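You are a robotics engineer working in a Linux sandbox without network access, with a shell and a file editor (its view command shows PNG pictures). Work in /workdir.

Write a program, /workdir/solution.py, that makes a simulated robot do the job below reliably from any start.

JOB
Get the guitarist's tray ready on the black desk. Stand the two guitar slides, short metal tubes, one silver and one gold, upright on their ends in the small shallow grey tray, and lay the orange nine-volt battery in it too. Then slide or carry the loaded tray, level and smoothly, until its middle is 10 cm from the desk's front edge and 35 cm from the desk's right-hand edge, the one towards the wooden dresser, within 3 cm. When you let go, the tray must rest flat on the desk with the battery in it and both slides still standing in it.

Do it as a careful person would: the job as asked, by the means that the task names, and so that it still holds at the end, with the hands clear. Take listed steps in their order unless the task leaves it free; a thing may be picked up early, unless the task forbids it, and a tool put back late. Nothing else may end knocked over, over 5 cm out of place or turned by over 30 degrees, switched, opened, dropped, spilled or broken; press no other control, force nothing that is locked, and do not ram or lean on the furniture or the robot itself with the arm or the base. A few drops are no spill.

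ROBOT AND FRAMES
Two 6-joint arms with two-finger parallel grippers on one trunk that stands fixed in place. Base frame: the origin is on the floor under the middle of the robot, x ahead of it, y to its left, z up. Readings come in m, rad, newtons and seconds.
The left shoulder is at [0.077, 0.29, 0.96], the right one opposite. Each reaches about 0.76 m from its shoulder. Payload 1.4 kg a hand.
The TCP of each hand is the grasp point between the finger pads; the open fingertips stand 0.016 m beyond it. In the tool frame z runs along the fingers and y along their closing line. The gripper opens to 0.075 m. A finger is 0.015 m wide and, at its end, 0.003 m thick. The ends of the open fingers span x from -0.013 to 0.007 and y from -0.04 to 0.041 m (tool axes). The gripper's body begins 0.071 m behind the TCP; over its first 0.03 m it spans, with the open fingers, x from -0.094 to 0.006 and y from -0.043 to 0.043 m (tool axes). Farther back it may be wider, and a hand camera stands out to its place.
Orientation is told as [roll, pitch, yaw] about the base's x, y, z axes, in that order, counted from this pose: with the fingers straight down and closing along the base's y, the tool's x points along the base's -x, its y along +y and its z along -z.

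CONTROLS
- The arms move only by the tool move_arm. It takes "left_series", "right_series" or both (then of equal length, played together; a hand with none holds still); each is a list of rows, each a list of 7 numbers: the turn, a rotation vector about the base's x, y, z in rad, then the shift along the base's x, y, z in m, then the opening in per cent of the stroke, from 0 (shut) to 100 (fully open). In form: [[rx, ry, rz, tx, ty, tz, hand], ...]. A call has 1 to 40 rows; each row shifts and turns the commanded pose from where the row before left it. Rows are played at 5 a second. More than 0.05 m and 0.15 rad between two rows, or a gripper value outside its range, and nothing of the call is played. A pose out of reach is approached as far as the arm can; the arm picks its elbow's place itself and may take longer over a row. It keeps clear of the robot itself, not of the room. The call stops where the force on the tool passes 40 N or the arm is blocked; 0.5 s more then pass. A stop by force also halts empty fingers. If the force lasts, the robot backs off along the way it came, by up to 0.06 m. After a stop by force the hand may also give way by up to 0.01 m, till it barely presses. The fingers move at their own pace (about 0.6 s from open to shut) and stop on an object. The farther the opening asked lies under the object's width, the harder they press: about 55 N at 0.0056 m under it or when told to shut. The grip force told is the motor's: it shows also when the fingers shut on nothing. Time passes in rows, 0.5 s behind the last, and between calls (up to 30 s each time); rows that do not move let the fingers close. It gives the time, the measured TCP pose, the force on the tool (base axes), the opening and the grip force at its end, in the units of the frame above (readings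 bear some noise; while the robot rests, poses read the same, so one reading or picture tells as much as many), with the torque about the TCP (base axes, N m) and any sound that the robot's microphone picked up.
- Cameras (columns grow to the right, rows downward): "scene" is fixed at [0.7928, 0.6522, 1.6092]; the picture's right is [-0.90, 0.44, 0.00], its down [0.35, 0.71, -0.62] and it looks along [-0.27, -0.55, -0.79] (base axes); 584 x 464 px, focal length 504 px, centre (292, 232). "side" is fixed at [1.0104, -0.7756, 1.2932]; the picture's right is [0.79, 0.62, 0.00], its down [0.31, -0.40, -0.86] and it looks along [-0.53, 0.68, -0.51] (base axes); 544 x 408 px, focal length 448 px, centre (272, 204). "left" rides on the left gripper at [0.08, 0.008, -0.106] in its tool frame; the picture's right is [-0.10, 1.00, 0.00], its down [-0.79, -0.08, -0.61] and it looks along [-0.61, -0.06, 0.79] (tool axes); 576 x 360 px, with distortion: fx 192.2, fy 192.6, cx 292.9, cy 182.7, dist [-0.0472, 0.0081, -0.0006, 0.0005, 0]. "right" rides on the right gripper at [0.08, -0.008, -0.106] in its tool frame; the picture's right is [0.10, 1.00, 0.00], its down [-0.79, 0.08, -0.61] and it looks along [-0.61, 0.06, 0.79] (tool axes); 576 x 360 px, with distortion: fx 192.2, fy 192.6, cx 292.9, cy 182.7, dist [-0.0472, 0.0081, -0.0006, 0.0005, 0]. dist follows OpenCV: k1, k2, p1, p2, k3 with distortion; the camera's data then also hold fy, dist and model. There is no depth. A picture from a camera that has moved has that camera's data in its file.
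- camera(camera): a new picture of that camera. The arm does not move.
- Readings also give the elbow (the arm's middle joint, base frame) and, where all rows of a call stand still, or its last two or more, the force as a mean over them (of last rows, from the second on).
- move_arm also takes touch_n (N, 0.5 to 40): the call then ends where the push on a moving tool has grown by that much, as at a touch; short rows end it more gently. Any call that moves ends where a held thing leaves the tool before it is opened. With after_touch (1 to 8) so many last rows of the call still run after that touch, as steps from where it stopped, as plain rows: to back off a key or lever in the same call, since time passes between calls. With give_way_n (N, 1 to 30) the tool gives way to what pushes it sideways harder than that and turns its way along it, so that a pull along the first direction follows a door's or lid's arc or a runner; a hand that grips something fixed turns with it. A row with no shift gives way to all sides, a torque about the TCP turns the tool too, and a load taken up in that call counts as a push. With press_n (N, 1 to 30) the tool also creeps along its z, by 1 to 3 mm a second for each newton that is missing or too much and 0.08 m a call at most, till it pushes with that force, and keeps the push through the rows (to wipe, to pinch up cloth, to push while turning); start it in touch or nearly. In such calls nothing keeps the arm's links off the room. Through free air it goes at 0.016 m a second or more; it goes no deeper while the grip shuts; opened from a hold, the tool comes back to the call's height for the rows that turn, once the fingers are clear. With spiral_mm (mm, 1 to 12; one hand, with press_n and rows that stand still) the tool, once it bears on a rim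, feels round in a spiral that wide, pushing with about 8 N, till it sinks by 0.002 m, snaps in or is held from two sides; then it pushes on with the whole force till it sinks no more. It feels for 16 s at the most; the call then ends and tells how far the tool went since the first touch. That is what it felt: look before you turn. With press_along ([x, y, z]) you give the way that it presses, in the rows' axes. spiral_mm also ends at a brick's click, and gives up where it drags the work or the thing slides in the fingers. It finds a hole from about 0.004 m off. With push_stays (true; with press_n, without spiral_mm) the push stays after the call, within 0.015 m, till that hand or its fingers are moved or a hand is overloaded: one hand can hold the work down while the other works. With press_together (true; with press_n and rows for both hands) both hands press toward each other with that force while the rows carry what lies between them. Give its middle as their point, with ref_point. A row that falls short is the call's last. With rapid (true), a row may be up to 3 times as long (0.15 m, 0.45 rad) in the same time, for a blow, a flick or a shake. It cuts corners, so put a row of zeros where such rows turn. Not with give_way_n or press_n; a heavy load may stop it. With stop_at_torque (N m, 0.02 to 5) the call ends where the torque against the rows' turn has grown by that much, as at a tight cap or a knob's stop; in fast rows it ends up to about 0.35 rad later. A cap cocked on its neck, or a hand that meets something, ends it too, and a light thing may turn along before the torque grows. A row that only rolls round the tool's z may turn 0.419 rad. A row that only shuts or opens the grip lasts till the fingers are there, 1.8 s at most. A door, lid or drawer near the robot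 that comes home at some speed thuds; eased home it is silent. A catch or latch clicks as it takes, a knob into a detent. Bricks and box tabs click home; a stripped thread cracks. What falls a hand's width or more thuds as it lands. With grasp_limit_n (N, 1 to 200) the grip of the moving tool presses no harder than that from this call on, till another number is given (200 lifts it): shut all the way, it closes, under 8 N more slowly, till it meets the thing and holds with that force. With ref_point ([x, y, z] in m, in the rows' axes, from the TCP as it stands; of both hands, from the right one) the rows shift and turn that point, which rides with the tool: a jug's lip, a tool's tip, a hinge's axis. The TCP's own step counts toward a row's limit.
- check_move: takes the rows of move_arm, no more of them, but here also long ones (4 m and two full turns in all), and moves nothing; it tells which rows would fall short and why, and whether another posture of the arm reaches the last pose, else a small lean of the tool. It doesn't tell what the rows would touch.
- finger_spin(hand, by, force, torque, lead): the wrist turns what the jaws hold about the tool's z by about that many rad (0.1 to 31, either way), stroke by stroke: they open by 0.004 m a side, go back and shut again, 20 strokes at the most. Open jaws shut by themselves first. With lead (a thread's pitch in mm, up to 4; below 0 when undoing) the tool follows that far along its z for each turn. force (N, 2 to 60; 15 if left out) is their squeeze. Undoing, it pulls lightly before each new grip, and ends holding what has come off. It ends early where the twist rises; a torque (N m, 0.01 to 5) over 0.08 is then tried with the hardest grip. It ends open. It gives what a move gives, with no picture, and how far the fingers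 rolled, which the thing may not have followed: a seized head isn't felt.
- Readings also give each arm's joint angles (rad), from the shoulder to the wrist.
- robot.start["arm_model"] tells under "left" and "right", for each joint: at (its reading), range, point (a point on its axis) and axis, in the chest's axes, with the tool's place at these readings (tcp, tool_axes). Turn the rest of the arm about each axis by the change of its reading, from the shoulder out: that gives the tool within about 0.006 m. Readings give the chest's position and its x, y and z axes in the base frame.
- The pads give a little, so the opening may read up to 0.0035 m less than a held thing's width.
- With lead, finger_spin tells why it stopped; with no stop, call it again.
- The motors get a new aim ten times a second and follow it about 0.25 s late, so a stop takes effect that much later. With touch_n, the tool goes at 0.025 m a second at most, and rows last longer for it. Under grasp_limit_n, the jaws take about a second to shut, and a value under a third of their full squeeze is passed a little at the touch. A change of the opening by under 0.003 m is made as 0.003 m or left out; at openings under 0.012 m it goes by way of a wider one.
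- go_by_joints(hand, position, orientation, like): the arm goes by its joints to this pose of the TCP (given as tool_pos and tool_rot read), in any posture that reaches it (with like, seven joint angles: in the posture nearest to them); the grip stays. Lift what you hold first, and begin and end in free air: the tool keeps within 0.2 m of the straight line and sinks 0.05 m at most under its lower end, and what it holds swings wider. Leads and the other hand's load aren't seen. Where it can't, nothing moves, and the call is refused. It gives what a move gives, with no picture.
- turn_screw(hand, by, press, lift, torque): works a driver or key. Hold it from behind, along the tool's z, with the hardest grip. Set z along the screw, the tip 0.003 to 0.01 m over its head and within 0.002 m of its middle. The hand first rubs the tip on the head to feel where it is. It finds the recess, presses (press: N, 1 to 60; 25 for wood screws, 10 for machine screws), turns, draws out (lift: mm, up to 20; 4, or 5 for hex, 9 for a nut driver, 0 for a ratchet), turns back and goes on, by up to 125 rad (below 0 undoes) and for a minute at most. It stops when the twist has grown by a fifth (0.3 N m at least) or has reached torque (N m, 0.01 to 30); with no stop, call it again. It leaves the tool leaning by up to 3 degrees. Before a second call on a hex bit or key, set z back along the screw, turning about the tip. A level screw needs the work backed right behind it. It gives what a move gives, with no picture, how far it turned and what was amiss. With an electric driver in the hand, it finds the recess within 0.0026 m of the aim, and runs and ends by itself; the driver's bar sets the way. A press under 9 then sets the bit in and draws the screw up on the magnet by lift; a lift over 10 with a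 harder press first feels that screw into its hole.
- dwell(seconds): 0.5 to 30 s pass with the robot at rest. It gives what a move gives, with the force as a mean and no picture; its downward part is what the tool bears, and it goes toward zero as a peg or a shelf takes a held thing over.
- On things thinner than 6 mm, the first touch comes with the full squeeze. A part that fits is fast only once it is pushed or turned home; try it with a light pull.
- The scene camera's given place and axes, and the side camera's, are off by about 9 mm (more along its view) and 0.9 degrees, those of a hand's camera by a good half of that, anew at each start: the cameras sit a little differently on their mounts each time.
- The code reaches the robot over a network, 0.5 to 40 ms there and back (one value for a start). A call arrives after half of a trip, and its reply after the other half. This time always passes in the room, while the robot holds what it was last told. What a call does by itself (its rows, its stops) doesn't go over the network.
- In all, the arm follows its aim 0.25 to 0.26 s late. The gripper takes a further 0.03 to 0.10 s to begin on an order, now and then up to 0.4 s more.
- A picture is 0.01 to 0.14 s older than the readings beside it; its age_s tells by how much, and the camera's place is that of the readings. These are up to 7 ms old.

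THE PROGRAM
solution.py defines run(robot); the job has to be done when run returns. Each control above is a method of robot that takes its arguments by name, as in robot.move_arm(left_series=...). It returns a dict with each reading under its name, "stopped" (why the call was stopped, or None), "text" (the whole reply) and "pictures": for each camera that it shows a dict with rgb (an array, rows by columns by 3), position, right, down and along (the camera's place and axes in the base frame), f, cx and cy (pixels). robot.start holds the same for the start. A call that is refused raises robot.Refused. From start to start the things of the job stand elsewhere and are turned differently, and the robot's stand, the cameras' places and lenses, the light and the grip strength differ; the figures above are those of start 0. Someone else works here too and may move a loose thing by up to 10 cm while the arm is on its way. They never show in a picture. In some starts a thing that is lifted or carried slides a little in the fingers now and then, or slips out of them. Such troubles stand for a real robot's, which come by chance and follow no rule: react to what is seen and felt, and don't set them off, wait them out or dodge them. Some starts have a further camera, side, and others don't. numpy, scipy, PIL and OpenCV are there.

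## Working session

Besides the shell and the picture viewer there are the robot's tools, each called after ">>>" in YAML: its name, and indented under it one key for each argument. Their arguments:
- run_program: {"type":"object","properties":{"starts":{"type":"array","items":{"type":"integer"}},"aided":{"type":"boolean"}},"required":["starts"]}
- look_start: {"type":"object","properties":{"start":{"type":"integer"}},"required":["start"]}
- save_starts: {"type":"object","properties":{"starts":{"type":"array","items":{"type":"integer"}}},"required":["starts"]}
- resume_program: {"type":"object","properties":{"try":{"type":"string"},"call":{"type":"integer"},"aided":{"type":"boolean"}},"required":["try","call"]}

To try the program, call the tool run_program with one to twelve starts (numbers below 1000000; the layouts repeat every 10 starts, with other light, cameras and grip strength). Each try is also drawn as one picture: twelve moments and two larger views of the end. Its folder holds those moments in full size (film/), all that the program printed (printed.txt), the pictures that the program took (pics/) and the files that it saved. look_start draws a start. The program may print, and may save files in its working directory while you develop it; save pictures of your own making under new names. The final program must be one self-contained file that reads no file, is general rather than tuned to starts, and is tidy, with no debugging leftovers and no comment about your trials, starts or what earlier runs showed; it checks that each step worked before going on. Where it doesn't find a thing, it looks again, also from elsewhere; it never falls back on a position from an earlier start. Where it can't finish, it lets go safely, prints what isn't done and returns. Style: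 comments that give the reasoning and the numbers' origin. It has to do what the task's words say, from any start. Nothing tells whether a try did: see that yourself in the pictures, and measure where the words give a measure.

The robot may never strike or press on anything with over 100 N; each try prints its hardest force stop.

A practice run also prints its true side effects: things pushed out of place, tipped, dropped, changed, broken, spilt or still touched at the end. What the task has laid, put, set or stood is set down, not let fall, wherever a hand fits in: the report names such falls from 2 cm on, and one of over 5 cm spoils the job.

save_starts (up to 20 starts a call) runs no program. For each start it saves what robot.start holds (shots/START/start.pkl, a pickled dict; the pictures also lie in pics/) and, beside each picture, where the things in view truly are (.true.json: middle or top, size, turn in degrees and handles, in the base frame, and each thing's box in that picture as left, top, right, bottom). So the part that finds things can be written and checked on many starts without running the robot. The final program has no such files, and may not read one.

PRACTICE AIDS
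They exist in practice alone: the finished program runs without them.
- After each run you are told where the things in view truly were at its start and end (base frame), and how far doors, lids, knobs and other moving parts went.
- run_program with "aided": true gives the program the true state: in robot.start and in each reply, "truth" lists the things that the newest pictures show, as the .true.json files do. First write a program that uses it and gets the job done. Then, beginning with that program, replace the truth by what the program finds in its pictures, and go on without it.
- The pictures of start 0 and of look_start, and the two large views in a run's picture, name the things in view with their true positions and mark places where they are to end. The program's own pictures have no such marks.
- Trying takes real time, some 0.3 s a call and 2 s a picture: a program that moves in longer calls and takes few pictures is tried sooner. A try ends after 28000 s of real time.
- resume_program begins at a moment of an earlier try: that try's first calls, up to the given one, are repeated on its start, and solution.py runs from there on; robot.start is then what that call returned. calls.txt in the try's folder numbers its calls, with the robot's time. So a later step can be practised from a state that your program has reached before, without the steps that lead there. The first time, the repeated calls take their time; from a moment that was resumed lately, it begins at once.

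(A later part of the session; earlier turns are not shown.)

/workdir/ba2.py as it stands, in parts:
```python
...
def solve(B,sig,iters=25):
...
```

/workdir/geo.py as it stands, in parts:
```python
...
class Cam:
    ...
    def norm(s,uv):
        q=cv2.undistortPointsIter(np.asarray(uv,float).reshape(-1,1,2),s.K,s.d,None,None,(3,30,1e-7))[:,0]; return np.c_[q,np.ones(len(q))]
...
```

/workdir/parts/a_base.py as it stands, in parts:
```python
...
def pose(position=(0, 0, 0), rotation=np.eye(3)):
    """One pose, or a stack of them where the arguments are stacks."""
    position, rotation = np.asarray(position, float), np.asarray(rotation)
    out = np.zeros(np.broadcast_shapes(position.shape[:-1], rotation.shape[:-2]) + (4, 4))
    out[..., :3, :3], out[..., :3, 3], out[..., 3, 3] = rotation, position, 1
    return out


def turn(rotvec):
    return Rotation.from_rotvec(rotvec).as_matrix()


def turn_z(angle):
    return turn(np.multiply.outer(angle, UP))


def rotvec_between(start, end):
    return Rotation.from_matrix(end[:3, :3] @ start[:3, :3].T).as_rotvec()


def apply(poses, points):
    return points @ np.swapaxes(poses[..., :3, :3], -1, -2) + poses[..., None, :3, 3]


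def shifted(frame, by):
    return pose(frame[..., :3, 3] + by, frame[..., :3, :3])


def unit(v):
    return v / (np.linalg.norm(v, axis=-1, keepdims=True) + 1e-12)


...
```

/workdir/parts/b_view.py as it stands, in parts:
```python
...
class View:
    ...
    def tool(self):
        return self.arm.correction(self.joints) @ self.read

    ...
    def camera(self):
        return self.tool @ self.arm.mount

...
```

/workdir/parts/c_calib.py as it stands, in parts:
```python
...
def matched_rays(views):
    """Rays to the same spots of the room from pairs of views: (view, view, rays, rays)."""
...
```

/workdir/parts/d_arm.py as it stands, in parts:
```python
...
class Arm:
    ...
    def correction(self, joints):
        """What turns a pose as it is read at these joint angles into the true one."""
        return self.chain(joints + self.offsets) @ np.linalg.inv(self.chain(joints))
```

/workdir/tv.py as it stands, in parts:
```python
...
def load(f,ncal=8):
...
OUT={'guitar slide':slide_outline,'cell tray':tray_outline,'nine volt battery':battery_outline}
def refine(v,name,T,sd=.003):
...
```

```bash
cd /workdir; cat > tm.py <<'E'
from tv import *
R=pickle.load(open('tmp/R.pkl','rb'))
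DATA=[]
for f in sorted(glob.glob('runs/004*/log.pkl')):
    arms,V,info=load(f)
    for h,a in arms.items():
        pairs=matched_rays(V[h])
        obs=[(i,apply(np.linalg.inv(V[h][i].camera),(T[:3,3]+x[:3])[None])[0],T[:3,3],n,d,s) for (ff,hh,i,n,d,x,s,tool,T) in R if ff==f[9:15] and hh==h]
        m=pose(rotation=turn(-info[h][3]))@a.mount
        DATA.append(dict(n=f[9:15]+h[0],home=a.home,points=a.points,axes=a.axes,mount=m,q=[v.joints for v in V[h]],read=[v.read for v in V[h]],pairs=pairs,obs=obs,off=a.offsets))
pickle.dump(DATA,open('tmp/DATA.pkl','wb'))
E
cat > tm2.py <<'E'
from tv import *
DATA=pickle.load(open('tmp/DATA.pkl','rb'))
def setup(d):
    a=Arm.__new__(Arm); a.home,a.points,a.axes=d['home'],d['points'],d['axes']; P=d['pairs']
    return a,np.concatenate([np.full(len(p[2]),p[0]) for p in P]),np.concatenate([np.full(len(p[2]),p[1]) for p in P]),[np.concatenate([p[k] for p in P]) for k in(2,3)]
# x: joints 6, tool rot 3 (about tcp), mount shift 3, base shift 3, base rot about tcp 3
def fit(d,sig):
    a,I,J,rays=setup(d); use=sig>0
    oi=np.array([o[0] for o in d['obs']]); oc=np.array([o[1] for o in d['obs']]); oP=np.array([o[2] for o in d['obs']]); ow=np.array([1/(.0015*(o[4]/.17)**2*(.5 if o[3]=='cell tray' else 1)) for o in d['obs']])
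    def res(y):
        x=np.zeros(18); x[use]=y; a.offsets=x[:6]
        T=np.array([a.correction(q)@r@pose(x[9:12],turn(x[6:9])) for q,r in zip(d['q'],d['read'])]); T[:,:3,3]+=x[12:15]; T[:,:3,:3]=turn(x[15:])@T[:,:3,:3]
        C=T@d['mount']
        u,v=(np.einsum("nij,nj->ni", C[k, :3, :3], r) for k, r in zip((I,J), rays)); b=unit(C[I,:3,3]-C[J,:3,3]); c=np.cross(b,u),np.cross(b,v)
        return 192*(c[0]*v).sum(1)/np.sqrt((c[0]**2+c[1]**2).sum(1)), np.einsum('nij,nj->ni',C[oi,:3,:3],oc)+C[oi,:3,3]-oP, x, T
    y=np.zeros(use.sum())
    for tol in (8,4,2,1,.6,.6):
        e,o,_,_=res(y); w=1/(1+(e/tol)**2)/tol; w2=ow/np.sqrt(1+(np.linalg.norm(o,axis=1)*ow/(4*tol))**2)
        def f(y): e,o,_,_=res(y); return np.r_[.5*w*e,(o*w2[:,None]).ravel(),y/sig[use]]
        y=least_squares(f,y,x_scale=sig[use],max_nfev=4).x
    e,o,x,T=res(y); return x,np.mean(np.log1p((e/.5)**2)[np.abs(e)<3]),np.median(np.linalg.norm(o,axis=1))*1e3,(T[:,:3,3]-np.array(d['read'])[:,:3,3])
M={'joints':[.06]*6+[.008]*3+[.005]*3+[0]*6,'toolrot':[0]*6+[.06]*3+[.005]*3+[.005]*3+[0]*3,'baserot':[0]*6+[.008]*3+[.005]*3+[.005]*3+[.06]*3,'wrist+shift':[0,0,0,.06,.06,.06]+[.008]*3+[.005]*3+[.02]*3+[0]*3}
if __name__=='__main__':
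  out={}
  for k,s in M.items():
    r=out[k]=[fit(d,np.array(s)) for d in DATA]; print(k,'epi %.3f'%np.mean([x[1] for x in r]),'obj %.2f'%np.mean([x[2] for x in r]),np.array([x[2] for x in r]))
  for k in ('joints','toolrot'):
    for d,x in zip(DATA,out[k]): print(d['n'],np.degrees(x[0][:6]) if k=='joints' else 1e3*x[0][12:15],np.degrees(x[0][6:9]),1e3*x[0][9:12],'tcp',1e3*x[3].mean(0),1e3*x[3].std(0))
E
python3 tm.py; time python3 tm2.py
```

```text
joints epi 0.924 obj 3.63 [4.4 3.7 2.7 3.1 2.2 2.8 2.  2.2 2.3 3.7 2.  8.1 3.3 4.2 8.  3.2]
toolrot epi 1.217 obj 4.34 [ 4.4  3.7  4.4  4.1  2.1  4.1  2.2  1.5  3.1  2.3  2.5 10.6  4.6  5.1 11.   4. ]
baserot epi 1.160 obj 3.96 [4.3 3.4 4.6 4.5 2.1 3.7 2.3 1.4 3.3 2.1 2.5 8.  3.4 4.5 9.3 3.7]
wrist+shift epi 0.862 obj 3.11 [3.4 2.3 3.  3.6 2.2 3.3 2.2 1.7 2.6 2.9 2.5 4.6 2.2 3.4 6.3 3.4]
start0l [-0.5  0.8 -2.   0.3 -2.1 -0.8] [ 0.1 -0.4 -0. ] [ 7.6  2.  -9.4] tcp [-3.1  1.5  9.2] [0.9 3.5 2.2]
start0r [ 0.2 -0.1  0.5 -2.3 -1.3 -0.2] [-0.4  0.   0. ] [  3.5  -3.  -10.1] tcp [-1.8  2.1  7.7] [1.9 2.1 0.2]
start1l [-1.8  1.8 -1.4  2.6 -1.6  0.5] [0. 0. 0.] [ -5.2  -3.5 -10.3] tcp [-1.2  7.3  2.8] [2.  3.7 3.6]
start1r [-0.3  0.6 -0.4 -0.8 -1.2  1.3] [ 0.  -0.5  0.1] [  2.   -3.4 -11.8] tcp [-1.8 -1.2  8.2] [1.3 2.1 1. ]
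start2l [ 0.3  1.6 -2.6  2.   0.9 -1. ] [ 0.2  0.1 -0. ] [ 2.   1.2 -7.1] tcp [-1.   2.2  5.1] [1.2 1.5 3.3]
start2r [ 0.5  0.4 -0.3 -1.1  0.4 -2.4] [ 0.  -0.6 -0. ] [  2.5  -1.1 -10.4] tcp [-1.3 -0.   7.8] [1.6 1.8 0.6]
start3l [-0.3  0.7 -0.6  0.4 -0.5 -0.8] [-0.1 -0.3 -0. ] [ -0.6   0.6 -10.5] tcp [-2.4  2.5  7.5] [1.  1.4 1.2]
start3r [-0.5  2.  -2.1  2.9  0.5 -1.4] [-0.9  0.3 -0.1] [-4.3  1.  -5.6] tcp [ 0.4 -6.1 -0.1] [1.2 1.5 3.7]
start4l [ 0.2  0.9 -0.4 -1.1 -0.5 -0.3] [-0.3 -0.7 -0. ] [  1.5   2.1 -15.8] tcp [-2.5  0.2  9.7] [1.8 1.9 1.1]
start4r [-0.3  1.3 -1.5  1.9  1.1 -1.8] [ 0.2  0.  -0. ] [ 0.2  0.7 -4.8] tcp [-1.  -6.5  0.9] [1.  1.2 2.2]
start5l [-0.7  1.4 -2.   1.4 -1.6 -1.6] [ 0.2  0.1 -0. ] [ 1.4  0.9 -7.2] tcp [-0.1  3.9  4.1] [0.6 2.2 2.4]
start5r [ 0.3 -1.7  2.7 -4.7  0.1  0.4] [ 0.2 -0.2  0. ] [  3.6   3.3 -10.9] tcp [-2.5  5.7 10.6] [2.2 2.2 1.9]
start7l [ 0.6 -0.6  0.8 -2.9 -0.5  1.2] [-0.1 -0.4 -0.1] [  4.8   3.2 -10.3] tcp [-3.  -3.7  9.9] [2.6 2.5 0.7]
start7r [-0.6  1.  -1.8  3.7 -0.6  0.8] [0.2 0.1 0. ] [-1.6 -2.7 -1.2] tcp [-4.4 -6.9  0.2] [1.3 1.8 1.8]
start8l [-0.8  3.1 -5.   7.6  0.3 -1.2] [0.4 0.2 0. ] [-1.1  0.1 -0.8] tcp [-4.4 11.3 -4. ] [3.  3.1 7.6]
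start8r [ 0.4  0.6 -1.  -0.  -0.1 -2.7] [-0.3 -0.4 -0. ] [ 3.  -3.3 -9.3] tcp [-2.1 -2.3  8. ] [1.5 1.6 0.9]
start0l [ 1.1 -6.9  3.4] [ 1.9 -1.7  0. ] [ 6.   7.9 -9.2] tcp [-5.5  3.2  8.4] [2.2 2.3 2. ]
start0r [-5.7  1.2 -1.1] [-2.2 -1.  -0.2] [-7.4 -1.9 -6.3] tcp [-1.7 -0.   7.6] [1.2 1.  0.6]
start1l [11.   0.4 -5.9] [ 0.8  1.8 -1.6] [ 11.4   3.1 -13.9] tcp [-2.9  7.7  1.2] [1.8 4.7 3.1]
start1r [-1.   0.1  0.9] [-1.3 -1.3  1.7] [ 0.6 -2.4 -7.8] tcp [-3.9 -3.1  7.7] [0.9 1.1 0.6]
start2l [ 4.4 -1.8  0.4] [-0.7 -0.3  0.7] [ 5.8  1.3 -7.7] tcp [-2.9  1.9  4.4] [1.  2.7 2. ]
start2r [-0.6  0.3 -0.7] [-0.  -1.5 -2.6] [-1.9 -0.4 -8.7] tcp [-2.2 -0.6  7.9] [1.  0.7 0.3]
start3l [ 1.3 -1.5  1.6] [ 0.4 -0.4  0.4] [ 3.6  3.2 -7.4] tcp [-3.9  3.   6.7] [0.9 1.6 0.9]
start3r [ 2.9 -6.8 -4.1] [-0.5  1.3 -1.2] [ 4.8  0.2 -2. ] tcp [-1.9 -7.8 -4.6] [0.4 1.5 0.9]
start4l [ 1.7 -2.9 -1.6] [ 0.3 -1.6 -0. ] [  1.9   1.8 -12.4] tcp [-4.   0.5  8.9] [1.2 1.7 0.8]
start4r [ 3.8 -5.2 -4. ] [ 0.9  0.2 -1.9] [ 4.1 -0.5 -3.5] tcp [-0.8 -6.9 -2.6] [0.5 1.5 0.8]
start5l [ 3.3 -3.  -1.1] [ 1.4 -0.2  1. ] [ 6.3  5.5 -7.2] tcp [-2.9  4.6  2.5] [2.1 2.3 1.4]
start5r [2.1 5.8 7.1] [-0.4 -1.8  1.2] [-1.3 -0.2 -6.1] tcp [ 0.9  5.3 13.2] [0.7 0.4 0.2]
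start7l [-4.  -5.8  1.9] [ 0.6 -1.7 -1.1] [-4.4  1.2 -8.5] tcp [-3.4 -4.3 11.2] [1.4 1.  0.3]
start7r [-0.1 -2.5 -3.2] [0.3 2.2 1.3] [ 3.9 -4.3 -3.9] tcp [-4.1 -7.5 -1.2] [1.2 1.2 0.7]
start8l [ 4.1 12.2 -4.1] [-0.3  2.5  1.3] [11.5 -1.5 -5.7] tcp [-7.6 14.5 -4.5] [1.3 3.7 2.8]
start8r [-2.   3.7  0.1] [-1.1 -1.4 -2.4] [ 0.4 -6.4 -7.1] tcp [-3.8 -3.1  6.4] [1.6 0.7 0.4]
real	0m41.574s
user	1m21.647s
sys	0m0.803s
```

```bash
cd /workdir; cat > gt.py <<'E'
# per-picture true camera poses: free-pose BA + object contours at their true places
from tv import *
def tracks(V):
    sift=cv2.SIFT_create(1500,contrastThreshold=0.01); F=[]
    for v in V:
        g=cv2.normalize(v.colour.mean(2),None,0,255,cv2.NORM_MINMAX,cv2.CV_8U)
        k,d=sift.detectAndCompute(g,cv2.erode(v.free,np.ones((9,9))).astype(np.uint8)); r=v.rays([x.pt for x in k]); F.append((r[:,:2]/r[:,2:],np.sqrt(d/d.sum(1,keepdims=True))))
    par={}
    def find(a):
        while par.setdefault(a,a)!=a: a=par[a]
        return a
    for i in range(len(V)):
        for j in range(i):
            m=np.array([(a.queryIdx,a.trainIdx) for a,b in cv2.BFMatcher().knnMatch(F[i][1],F[j][1],2) if a.distance<.8*b.distance])
            if len(m)<15: continue
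            E,ok=cv2.findEssentialMat(F[i][0][m[:,0]],F[j][0][m[:,1]],np.eye(3),cv2.RANSAC,.999,.8/192); ok=ok[:,0]>0
            if ok.sum()<18: continue
            for u,w in m[ok]: par[find((i,u))]=find((j,w))
    tr={}
    for a in list(par): tr.setdefault(find(a),[]).append(a)
    tr=[t for t in tr.values() if len(t)>=2 and len(set(i for i,_ in t))==len(t)]
    return np.array([i for t in tr for i,_ in t]),np.array([k for k,t in enumerate(tr) for _ in t]),np.array([F[i][0][u] for t in tr for i,u in t])
def ba(C0,I,J,U,obs):
    n=len(C0); m=J.max()+1; th=np.zeros((n,6)); sig=np.tile([.03]*3+[.015]*3,n)
    first=np.zeros(m,int); first[J[::-1]]=np.arange(len(J))[::-1]
    X=C0[I[first],:3,3]+.5*np.einsum('nij,nj->ni',C0[I[first],:3,:3],np.c_[U[first],np.ones(m)])
    oi=np.array([o[0] for o in obs]); oc=np.array([o[1] for o in obs]); oP=np.array([o[2] for o in obs])
    for it in range(30):
        R=turn(th[:,:3])@C0[:,:3,:3]; t=C0[:,:3,3]+th[:,3:]
        def lin(I,P,U):
            d=P-t[I]; q=np.einsum('nij,ni->nj',R[I],d); z=np.maximum(q[:,2],.02); r=(q[:,:2]/z[:,None]-U)*192
            Pm=np.zeros((len(I),2,3)); Pm[:,0,0]=Pm[:,1,1]=192/z; Pm[:,:,2]=-192*q[:,:2]/z[:,None]**2
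            Jx=Pm@R[I].transpose(0,2,1); Jc=np.zeros((len(I),2,n,6)); Jc[np.arange(len(I)),:,I]=np.concatenate([np.cross(Jx,d[:,None,:]),-Jx],2)
            return r,Jx,Jc.reshape(len(I),2,-1)
        r,Jx,Jc=lin(I,X[J],U); s=max(.5,6*.75**it); w=1/(1+(r**2).sum(1)/s**2)/s**2
        V=np.zeros((m,3,3)); np.add.at(V,J,w[:,None,None]*Jx.transpose(0,2,1)@Jx); V+=np.eye(3)*(20 if it<5 else 1)
        W=np.zeros((m,3,6*n)); np.add.at(W,J,w[:,None,None]*Jx.transpose(0,2,1)@Jc)
        gx=np.zeros((m,3)); np.add.at(gx,J,w[:,None]*np.einsum('nij,ni->nj',Jx,r))
        r2,_,Jc2=lin(oi,oP,oc[:,:2]/oc[:,2:]); w2=2/(1+(r2**2).sum(1)/(2*s)**2)/s**2
        Jf=np.r_[Jc*np.sqrt(w)[:,None,None],Jc2*np.sqrt(w2)[:,None,None]].reshape(-1,6*n); rf=np.r_[r*np.sqrt(w)[:,None],r2*np.sqrt(w2)[:,None]].ravel()
        Vi=np.linalg.inv(V); Y=Vi@W; H=Jf.T@Jf+np.diag(1/sig**2)-W.reshape(-1,6*n).T@Y.reshape(-1,6*n)
        d=np.zeros(6*n) if it<3 else -np.linalg.solve(H,Jf.T@rf+th.ravel()/sig**2-np.einsum('mij,mi->j',Y,gx))
        X-=np.einsum('mij,mj->mi',Vi,gx)+Y@d; th+=d.reshape(n,6)
    return pose(t,R),np.sqrt(np.diag(np.linalg.inv(H))).reshape(n,6),np.median(np.linalg.norm(r2,axis=1))
if __name__=='__main__':
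  GT={}
  for f in sorted(glob.glob('runs/004*/log.pkl')):
    arms,VV,info=load(f); V=VV['left']+VV['right']; I,J,U=tracks(V)
    for v in V: v.camera=shifted(pose(v.read[:3,3]+[0,0,.007],v.tool[:3,:3])@v.arm.mount,0)
    for rep in range(2):
        obs=[]
        for i,v in enumerate(V):
            for th in v.truth:
                if th['name'] not in OUT: continue
                T=pose(th['centre'],turn_z(np.radians(th['yaw']))); d=np.linalg.norm(T[:3,3]-v.camera[:3,3])
                if d>.4: continue
                x,s,vis,T2,_=refine(v,th['name'],T,.006 if rep==0 else .002)
                if vis>.8 and s>.4: obs.append((i,apply(np.linalg.inv(v.camera),T2[None,:3,3])[0],T[:3,3],th['name'],s,x))
        C,sd,med=ba(np.array([v.camera for v in V]),I,J,U,obs)
        for v,c in zip(V,C): v.camera=c
    print(f,len(obs),med,np.median(sd,0)*1e3)
    GT[f]=dict(C=C,sd=sd,obs=obs,q=[v.joints for v in V],read=[v.read for v in V],side=[v.arm.side for v in V],mount={h:pose(rotation=turn(-info[h][3]))@a.mount for h,a in arms.items()},shift={h:info[h][1] for h in arms},kin={h:(a.home,a.points,a.axes) for h,a in arms.items()})
  pickle.dump(GT,open('tmp/GT.pkl','wb'))
E
time python3 gt.py; cat > gt2.py <<'E'
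from tv import *
GT=pickle.load(open('tmp/GT.pkl','rb'))
for f in ('runs/004_start8/log.pkl','runs/004_start5/log.pkl'):
    g=GT[f]
    for i,h in enumerate(g['side']):
        if (h=='left')!=('8' in f): continue
        T=g['C'][i]@np.linalg.inv(g['mount'][h]); r=g['read'][i]
        print(h[0],np.degrees(g['q'][i]).round(),'dp',1e3*(T[:3,3]-r[:3,3]),'rot base',np.degrees(rotvec_between(r,T)),'tool',np.degrees(r[:3,:3].T@rotvec_between(r,T)),'sd',1e3*g['sd'][i].max().round(4))
for n in OUT:
    e=np.array([(np.linalg.norm(o[1])/np.linalg.norm(o[2]-g['C'][o[0]][:3,3])-1,o[4]) for g in GT.values() for o in g['obs'] if o[3]==n and np.linalg.norm(o[1])<.25])
    print(n,len(e),'range bias %',np.percentile(e[:,0]*100,[10,50,90]),'score',np.percentile(e[:,1]*100,[2,10,50,90]))
E
python3 gt2.py
```

```text
runs/004_start0/log.pkl 59 0.46084610639274715 [1.3 4.7 1.3 0.9 0.5 1.1]
runs/004_start1/log.pkl 61 0.27940033249011653 [1.1 4.5 0.9 0.8 0.4 0.8]
runs/004_start2/log.pkl 57 0.2568543714147433 [1.  4.9 0.8 0.9 0.4 0.9]
runs/004_start3/log.pkl 56 0.36250377114129495 [1.3 4.6 1.2 0.9 0.5 1. ]
runs/004_start4/log.pkl 69 0.40767746830902624 [1.4 4.6 1.2 0.8 0.5 0.8]
runs/004_start5/log.pkl 61 0.24714577546201344 [1.1 4.6 1.  0.9 0.5 0.8]
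runs/004_start7/log.pkl 53 0.21400269880282857 [1.2 5.  1.  0.9 0.5 0.9]
runs/004_start8/log.pkl 60 0.2666432088545979 [1.3 4.4 0.9 0.9 0.4 0.8]
l [27. 19. 89. 61. 92. 11.] dp [ 2.3 11.3  0. ] rot base [ 2.7  4.8 -0.5] tool [-1.2  5.3  0.8] sd 4.4
l [36. 20. 91. 38. 93.  6.] dp [ 2.8 16.4 -6.6] rot base [ 3.8  4.3 -0.5] tool [-0.9  5.6  1. ] sd 4.4
l [36. 30. 91. 22. 99. 12.] dp [ 1.2 15.4 -9.7] rot base [ 3.6  4.5 -0.8] tool [-0.9  5.5  1.7] sd 4.4
l [ 29.  30.  88.  39. 105.  30.] dp [-0.  10.9 -5.4] rot base [ 3.   4.9 -0.9] tool [-2.6  4.7  2.4] sd 4.4
l [ 23.  22.  94.  50. 102.  40.] dp [ 0.7  9.2 -2.4] rot base [ 2.3  5.2 -0.9] tool [-3.4  4.2  2. ] sd 4.4
l [ 9. 21. 99. 39. 94.  9.] dp [-0.4  3.5 -3.5] rot base [ 1.2  5.4 -0.6] tool [-0.9  5.4  1.1] sd 4.4
l [ -3.   4. 111.  32.  77. -19.] dp [-0.3 -0.7 -8.4] rot base [-0.   5.3 -0.6] tool [ 1.8  5.  -0.5] sd 4.4
l [ -0.   7. 111.  47.  90.  -0.] dp [ 0.9  1.8 -1.4] rot base [-0.   5.3 -0.6] tool [0.2 5.3 0.6] sd 4.4
l [  9.  25. 109.  26.  90.   0.] dp [-0.6  5.4 -1.9] rot base [ 1.   5.3 -0.5] tool [0.  5.4 0.5] sd 4.4
l [25. 45. 70. 44. 90.  0.] dp [ 0.4 12.7 -3. ] rot base [ 2.8  4.9 -0.5] tool [-0.3  5.6  0.7] sd 4.4
l [34. 54. 47. 54. 90.  0.] dp [-0.8 15.3 -5. ] rot base [ 3.8  4.5 -0.6] tool [-0.4  5.8  0.8] sd 4.4
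l [34. 55. 54. 46. 90.  0.] dp [-0.  16.  -5.1] rot base [ 3.7  4.4 -0.6] tool [-0.3  5.7  0.8] sd 4.4
l [46. 61. 55.  8. 90.  0.] dp [  3.9  17.1 -21. ] rot base [ 5.2  3.4 -0.5] tool [-0.3  6.1  1.2] sd 4.8999999999999995
l [46. 64. 57.  3. 90.  0.] dp [  3.4  17.4 -20.7] rot base [ 5.2  3.5 -0.4] tool [-0.3  6.2  1.2] sd 4.8999999999999995
r [26. 17. 91. 61. 92. 11.] dp [-3.3  8.5  8.5] rot base [ 1.5 -4.2  0.4] tool [-0.4 -4.4 -0.4] sd 4.6
r [36. 20. 92. 38. 93.  6.] dp [-7.5  9.3 13.8] rot base [ 1.8 -3.6  0.3] tool [ 0.1 -4.  -0.4] sd 4.7
r [36. 30. 92. 22. 99. 12.] dp [-11.1  10.   14.8] rot base [ 1.5 -3.6  0.6] tool [-0.5 -4.  -0.4] sd 4.6
r [ 29.  29.  89.  38. 105.  30.] dp [-7.2 10.1 12.1] rot base [ 1.4 -3.9  0.7] tool [-1.8 -3.8  0.2] sd 4.6
r [ 22.  21.  95.  50. 102.  40.] dp [-4.1  8.8 10.2] rot base [ 1.2 -4.5  0.8] tool [-2.7 -3.8  0.1] sd 4.6
r [ 9. 21. 99. 39. 94.  8.] dp [-3.9  4.2 12.6] rot base [-0.1 -4.5  0.5] tool [-0.1 -4.5 -0.4] sd 4.6
r [ -3.   4. 111.  32.  77. -19.] dp [-6.6  0.6 14.9] rot base [-1.1 -4.4  0.4] tool [ 1.8 -3.8 -1.8] sd 4.7
r [  0.   7. 110.  48.  90.  -1.] dp [-2.8  1.6 10.5] rot base [-0.5 -4.4  0.3] tool [ 0.5 -4.4 -0.5] sd 4.6
r [21. 37. 83. 39. 90.  0.] dp [-4.4  5.4 11.4] rot base [ 0.8 -4.2  0.4] tool [ 0.5 -4.2 -0.6] sd 4.6
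r [21. 40. 87. 33. 90.  0.] dp [-4.4  5.2 11.6] rot base [ 0.9 -4.2  0.3] tool [ 0.5 -4.3 -0.5] sd 4.7
r [33. 54. 53. 50. 90.  0.] dp [-5.4  8.1 10.8] rot base [ 1.3 -3.8  0.4] tool [ 0.7 -3.9 -0.7] sd 4.7
guitar slide 97 range bias % [-0.5  0.5  2. ] score [ 94.6 106.2 124.7 147.5]
cell tray 33 range bias % [-1.7  0.   1.8] score [ 52.5  86.   95.8 103.4]
nine volt battery 14 range bias % [0.4 1.9 3.4] score [114.9 117.7 125.3 151.7]
real	5m22.830s
user	6m3.685s
sys	0m1.956s
```

```bash
cd /workdir; ls; wc -l parts/*; cat parts/a_base.py
```

```text
ba.py
ba2.py
devlog.py
exp3.py
fing.py
fing2.py
geo.py
gt.py
gt2.py
kin.py
mont.py
parts
pics
runs
shots
solution.py
start0
tm.py
tm2.py
tmp
tv.py
   83 parts/a_base.py
  158 parts/b_view.py
   72 parts/c_calib.py
   33 parts/d_arm.py
  346 total
import cv2
import numpy as np
from scipy.ndimage import maximum_filter
from scipy.optimize import least_squares
from scipy.spatial.transform import Rotation

UP = np.array([0.0, 0.0, 1.0])
STROKE = 0.075                     # the gripper's full opening

# The things' sizes (m). Each has its origin in its middle, z up, x along its length.
SLIDE_R, SLIDE_BORE_R, SLIDE_H = 0.0125, 0.009, 0.050
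BATTERY = np.array([0.045, 0.026, 0.017])      # the case; its terminals add 3 mm
TRAY = np.array([0.125, 0.075, 0.014])
TRAY_WALL, TRAY_FLOOR = 0.003, 0.002


class Trouble(Exception):
    """A step did not work; the message says what."""


# ---------------------------------------------------------------- poses (4 x 4)

def pose(position=(0, 0, 0), rotation=np.eye(3)):
    """One pose, or a stack of them where the arguments are stacks."""
    position, rotation = np.asarray(position, float), np.asarray(rotation)
    out = np.zeros(np.broadcast_shapes(position.shape[:-1], rotation.shape[:-2]) + (4, 4))
    out[..., :3, :3], out[..., :3, 3], out[..., 3, 3] = rotation, position, 1
    return out


def turn(rotvec):
    return Rotation.from_rotvec(rotvec).as_matrix()


def turn_z(angle):
    return turn(np.multiply.outer(angle, UP))


def rotvec_between(start, end):
    return Rotation.from_matrix(end[:3, :3] @ start[:3, :3].T).as_rotvec()


def apply(poses, points):
    return points @ np.swapaxes(poses[..., :3, :3], -1, -2) + poses[..., None, :3, 3]


def shifted(frame, by):
    return pose(frame[..., :3, 3] + by, frame[..., :3, :3])


def unit(v):
    return v / (np.linalg.norm(v, axis=-1, keepdims=True) + 1e-12)


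def heading(frame):
    return np.arctan2(frame[1, 0], frame[0, 0])


def wrap(angle, period=2 * np.pi):
    return (angle + period / 2) % period - period / 2


FINGERS_DOWN = np.diag([-1.0, 1.0, -1.0])


def leaning(yaw, lean):
    """Tool axes with a level closing line and the fingers leaning out towards yaw."""
    return turn_z(yaw) @ turn(np.multiply.outer(lean, [0, -1, 0])) @ FINGERS_DOWN


def climb(score, start, spread, tries=250, rounds=10):
    """Maximise a vectorised score by the cross-entropy method: (best argument, its score)."""
    rng = np.random.default_rng(0)
    best, cover = np.array(start, float), np.diag(np.square(spread))
    for _ in range(rounds):
        batch = rng.multivariate_normal(best, cover, tries)
        batch[0] = best
        values = score(batch)
        order = np.argsort(-values)[:tries // 10]
        best, cover = batch[order[0]], 0.7 * np.cov(batch[order].T) + 0.15 * cover
    return best, values[order[0]]
```

```bash
cd /workdir; cat parts/b_view.py parts/c_calib.py parts/d_arm.py
```

```text
# ---------------------------------------------------------------- pictures

def edge_field(channels):
    """Edge direction (as a doubled angle) times edge strength over its surroundings.

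    Dividing by the local strength plus the picture's grain makes a dark tube on the dark
    desk count like a bright one, whatever the camera's gain.
    """
    smooth = cv2.GaussianBlur(channels, (0, 0), 0.7)
    gx, gy = cv2.Sobel(smooth, -1, 1, 0), cv2.Sobel(smooth, -1, 0, 1)
    size = np.sqrt((gx * gx + gy * gy).sum(2))
    scale = size * (cv2.GaussianBlur(size, (0, 0), 2.5) + np.median(size)) + 1e-6
    return np.dstack([(gx * gx - gy * gy).sum(2) / scale, (2 * gx * gy).sum(2) / scale])


def sample(image, pixels):
    flat = pixels.reshape(-1, pixels.shape[-2], 2).astype(np.float32)
    parts = [cv2.remap(image, flat[i:i + 30000], None, cv2.INTER_LINEAR)
             for i in range(0, len(flat), 30000)]      # remap takes under 32767 rows
    return np.concatenate(parts).reshape(pixels.shape[:-1] + image.shape[2:])


class View:
    """A hand camera's picture with the arm's readings at that moment."""

    def __init__(self, arm, picture):
        self.arm, self.joints, self.read, self.width = arm, arm.joints, arm.read, arm.width
        self.matrix = np.array([[picture["f"], 0, picture["cx"]],
                                [0, picture.get("fy", picture["f"]), picture["cy"]], [0, 0, 1]])
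        self.dist = np.array(picture.get("dist", np.zeros(5)), float)
        # The square root evens out the grain between dark and bright parts.
        self.colour = np.sqrt(picture["rgb"].astype(np.float32) + 4)
        self.edges = edge_field(self.colour)

    @cached_property
    def free(self):
        """1 where the picture shows the room, 0 where the gripper hides it."""
        mask = np.ones(self.edges.shape[:2], np.float32)
        for part in gripper_blocks(self.width):
            pixels = self.project(part, self.arm.mount)
            cv2.fillConvexPoly(mask, cv2.convexHull(pixels.round().astype(np.int32)), 0)
        mask[[0, -1]] = mask[:, [0, -1]] = 0
        return cv2.erode(mask, np.ones((5, 5)))

    @cached_property
    def tool(self):
        return self.arm.correction(self.joints) @ self.read

    @cached_property
    def camera(self):
        return self.tool @ self.arm.mount

    def project(self, points, camera=None):
        camera = self.camera if camera is None else camera
        local = ((points - camera[:3, 3]) @ camera[:3, :3]).astype(np.float32)
        depth = np.maximum(local[..., 2], 1e-3)
        x, y = local[..., 0] / depth, local[..., 1] / depth
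        r = np.minimum(x * x + y * y, 5)        # the lens model folds back far outside the picture
        k1, k2, p1, p2, k3 = self.dist.tolist()
        gain = 1 + r * (k1 + r * (k2 + r * k3))
        (fx, _, cx), (_, fy, cy), _ = self.matrix.tolist()
        return np.stack([fx * (x * gain + 2 * p1 * x * y + p2 * (r + 2 * x * x)) + cx,
                         fy * (y * gain + p1 * (r + 2 * y * y) + 2 * p2 * x * y) + cy], -1)

    def rays(self, pixels):
        """Unit rays through these pixels, in the camera's axes."""
        flat = cv2.undistortPointsIter(np.array(pixels, float).reshape(-1, 1, 2), self.matrix,
                                       self.dist, None, None, (cv2.TERM_CRITERIA_COUNT, 20, 0))
        return unit(np.c_[flat[:, 0], np.ones(len(flat))])

    def edge_support(self, poses, outline, edges=None, camera=None):
        """For each pose and outline point: how well an edge runs along it, and its pixel."""
        points, tangents = outline
        pixels = self.project(apply(poses, points), camera)
        along = unit(self.project(apply(poses, points + 0.001 * tangents), camera) - pixels)
        field = sample(self.edges if edges is None else edges, pixels)
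        u, v = along[..., 0], along[..., 1]
        return (v * v - u * u) * field[..., 0] - 2 * u * v * field[..., 1], pixels


# ---------------------------------------------------------------- outlines

def outline_of(curves):
    """Polylines as (points, unit tangents), one for each segment."""
    return (np.concatenate([(c[1:] + c[:-1]) / 2 for c in curves]),
            np.concatenate([unit(c[1:] - c[:-1]) for c in curves]))


def arc(radius, z, middle, half_angle, count):
    angles = middle + np.linspace(-half_angle, half_angle, count + 1)
    return np.c_[radius * np.cos(angles), radius * np.sin(angles), np.full(count + 1, z)]


def slide_outline(eye):
    """The edges of a slide that an eye at this place (in the slide's frame) sees."""
    facing = np.arctan2(eye[1], eye[0])
    half = np.arccos(min(SLIDE_R / np.hypot(*eye[:2]), 0.99))
    ends = [arc(SLIDE_R, z, facing, half, 8) for z in (-SLIDE_H / 2, SLIDE_H / 2)]
    curves = [np.linspace(ends[0][i], ends[1][i], 11) for i in (0, -1)]
    for z, near_half in zip((-SLIDE_H / 2, SLIDE_H / 2), ends):
        if eye[2] / z > 1.3:       # this end's face shows, with the bore in it
            curves += [arc(SLIDE_R, z, facing, np.pi, 16), arc(SLIDE_BORE_R, z, facing, np.pi, 14)]
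        else:
            curves.append(near_half)
    return outline_of(curves)


def battery_outline(eye):
    """The edges of the battery's case that border on a face turned to the eye."""
    half, curves = BATTERY / 2, []
    for axis in range(3):
        a, b = (axis + 1) % 3, (axis + 2) % 3
        for sign_a, sign_b in ((-1, -1), (-1, 1), (1, -1), (1, 1)):
            if sign_a * eye[a] > half[a] or sign_b * eye[b] > half[b]:
                ends = np.tile(half, (2, 1))
                ends[:, a] *= sign_a
                ends[:, b] *= sign_b
                ends[:, axis] = np.array([-1, 1]) * (half[axis] - 0.002)    # rounded corners
                curves.append(np.linspace(*ends, int(half[axis] / 0.002)))
    return outline_of(curves)


def tray_outline(eye):
    """Each wall's two rim edges, and its foot on the side that is turned to the eye."""
    half, curves = TRAY / 2, []
    for axis, sign in ((0, -1), (0, 1), (1, -1), (1, 1)):
        outside = sign * eye[axis] > half[axis]
        foot = (0, -half[2]) if outside else (TRAY_WALL, TRAY_FLOOR - half[2])
        for inset, z in ((0.0004, half[2] - 0.0004), (TRAY_WALL - 0.0004, half[2] - 0.0004), foot):
            ends = np.full((2, 3), z)
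            ends[:, axis] = sign * (half[axis] - inset)
            ends[:, 1 - axis] = np.array([-1, 1]) * (half[1 - axis] - 0.007)    # rounded corners
            curves.append(np.linspace(*ends, 11))
    return outline_of(curves)


def finger_outline(width):
    """The three long edges of each finger in the tool frame, traced from the hand camera."""
    inner = [(0.007, 0, 0.014), (0.007, 0.003, -0.040)]
    back = [(-0.0088, 0, 0.016), (-0.043, 0.0025, -0.021)]
    outer_tip = [(0.007, 0.0039, 0.015), (0.007, 0.0057, 0)]
    outer = [(0.007, 0.0057, 0), (0.007, 0.0207, -0.040)]
    return outline_of([(np.linspace(*ends, count) + [0, width / 2, 0]) * [1, side, 1] + FINGER_SHIFT
                       for side in (-1, 1)
                       for ends, count in ((inner, 16), (back, 14), (outer_tip, 6), (outer, 16))])

FINGER_SHIFT = np.zeros(3)

def gripper_blocks(width):
    """Corner points of convex blocks that cover the fingers and the body (tool frame)."""
    finger = np.array([(0.009, 0, 0.018), (-0.010, 0, 0.018), (0.009, 0.005, 0.018),
                       (0.009, 0.030, -0.060), (0.009, 0, -0.075), (-0.090, 0, -0.060),
                       (-0.090, 0.010, -0.075)]) + [0, width / 2, 0]
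    body = np.array([(x, y, z) for x in (-0.09, 0.009) for y in (-0.052, 0.052)
                     for z in (-0.052, -0.11)])
    return finger, finger * [1, -1, 1], body


# ---------------------------------------------------------------- calibration

def fit_mount(arm, views):
    """Find where the camera sits relative to the fingers.

    The fingers keep their place in the picture while the room moves, so in the mean of the
    views' edge fields only they remain.
    """
    edges = np.mean([view.edges for view in views], 0)
    outline = finger_outline(views[0].width)

    def score(shifts, field):
        return views[0].edge_support(pose(-shifts), outline, field, arm.mount)[0].mean(-1)

    blurred = cv2.GaussianBlur(edges, (0, 0), 2)
    shift, _ = climb(lambda s: score(s, blurred), np.zeros(3), [0.007] * 3, 3000, 5)
    shift, support = climb(lambda s: score(s, edges), shift, [0.002] * 3, 600)
    arm.mount = shifted(arm.mount, shift)
    return support


def matched_rays(views):
    """Rays to the same spots of the room from pairs of views: (view, view, rays, rays)."""
    sift, found = cv2.SIFT_create(1000, contrastThreshold=0.015), []
    for view in views:
        grey = cv2.normalize(view.colour.mean(2), None, 0, 255, cv2.NORM_MINMAX, cv2.CV_8U)
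        spots, looks = sift.detectAndCompute(grey, cv2.erode(view.free, np.ones((9, 9))).astype(np.uint8))
        found.append((view.rays([s.pt for s in spots]), np.sqrt(looks / looks.sum(1, keepdims=True))))
    pairs = []
    for i, (rays_i, looks_i) in enumerate(found):
        for j, (rays_j, looks_j) in enumerate(found[:i]):
            index = np.array([(a.queryIdx, a.trainIdx)
                              for a, b in cv2.BFMatcher().knnMatch(looks_i, looks_j, 2)
                              if a.distance < 0.8 * b.distance])
            if len(index) >= 15:
                pairs.append((i, j, rays_i[index[:, 0]], rays_j[index[:, 1]]))
    return pairs


def fit_joints(arm, views):
    """Find the joints' offsets and the camera's small turn on its mount.

    Two rays to one spot must lie in a plane with the line between the two cameras. The
    offsets are those for which the matched rays of all pairs of views do.
    """
    pairs, mount = matched_rays(views), arm.mount
    # Expected sizes (rad): the wrist's three joints carry most of the stated 2 to 6 degrees.
    expected = np.array([0.01, 0.01, 0.01, 0.06, 0.06, 0.06, 0.008, 0.008, 0.008])
    first = np.concatenate([np.full(len(a), i) for i, _, a, _ in pairs])
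    second = np.concatenate([np.full(len(a), j) for _, j, a, _ in pairs])
    rays = [np.concatenate([pair[k] for pair in pairs]) for k in (2, 3)]

    def misses(x):
        """How far each match is from its plane, in pixels."""
        arm.offsets, arm.mount = x[:6], pose(rotation=turn(x[6:])) @ mount
        cameras = np.array([arm.correction(v.joints) @ v.read @ arm.mount for v in views])
        a, b = (np.einsum("nij,nj->ni", cameras[k, :3, :3], r) for k, r in zip((first, second), rays))
        base = unit(cameras[first, :3, 3] - cameras[second, :3, 3])
        across = np.cross(base, a), np.cross(base, b)
        scale = np.sqrt(sum((c * c).sum(1) for c in across))
        return views[0].matrix[0, 0] * (across[0] * b).sum(1) / scale

    x = np.zeros(9)
    for tolerance in (8, 4, 2, 1, 0.6, 0.6):       # px; false matches lose their weight step by step
        weight = 1 / (1 + (misses(x) / tolerance) ** 2) / tolerance
        # The matches of a view share its errors, so they count far less than their number.
        x = least_squares(lambda x: np.r_[WEIGHT * weight * misses(x), x / expected], x,
                          x_scale=expected, max_nfev=4).x
    return int((np.abs(misses(x)) < 1).sum()), len(first)

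WEIGHT = 0.3

# ---------------------------------------------------------------- the arms

class Arm:
    def __init__(self, robot, side):
        self.robot, self.side, self.sign = robot, side, 1 if side == "left" else -1
        model = robot.start["arm_model"][side]
        self.real = [i for i, axis in enumerate(model["axis"]) if np.any(axis)]
        self.home = np.array(model["at"])[self.real]
        self.points = np.array(model["point"])[self.real] + robot.start["chest position"]
        self.axes = unit(np.array(model["axis"])[self.real])
        self.offsets = np.zeros(6)
        self.take(robot.start)
        picture = robot.start["pictures"][side]
        axes = Rotation.from_matrix(np.array([picture[k] for k in ("right", "down", "along")]).T)
        self.mount = np.linalg.inv(self.read) @ pose(picture["position"], axes.as_matrix())

    def take(self, reply):
        """Keep the readings of a reply."""
        axes = Rotation.from_euler("xyz", reply[self.side + "_tool_rot"]).as_matrix() @ FINGERS_DOWN
        self.read = pose(reply[self.side + "_tool_pos"], axes)
        self.joints = np.array(reply[self.side + "_joint angles"])[self.real]
        self.width = reply[self.side + "_width"]

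    def chain(self, joints):
        out = np.eye(4)
        for rotation, point in zip(turn(self.axes * (joints - self.home)[:, None]), self.points):
            out = out @ pose(point - rotation @ point, rotation)
        return out

    def correction(self, joints):
        """What turns a pose as it is read at these joint angles into the true one."""
        return self.chain(joints + self.offsets) @ np.linalg.inv(self.chain(joints))
```

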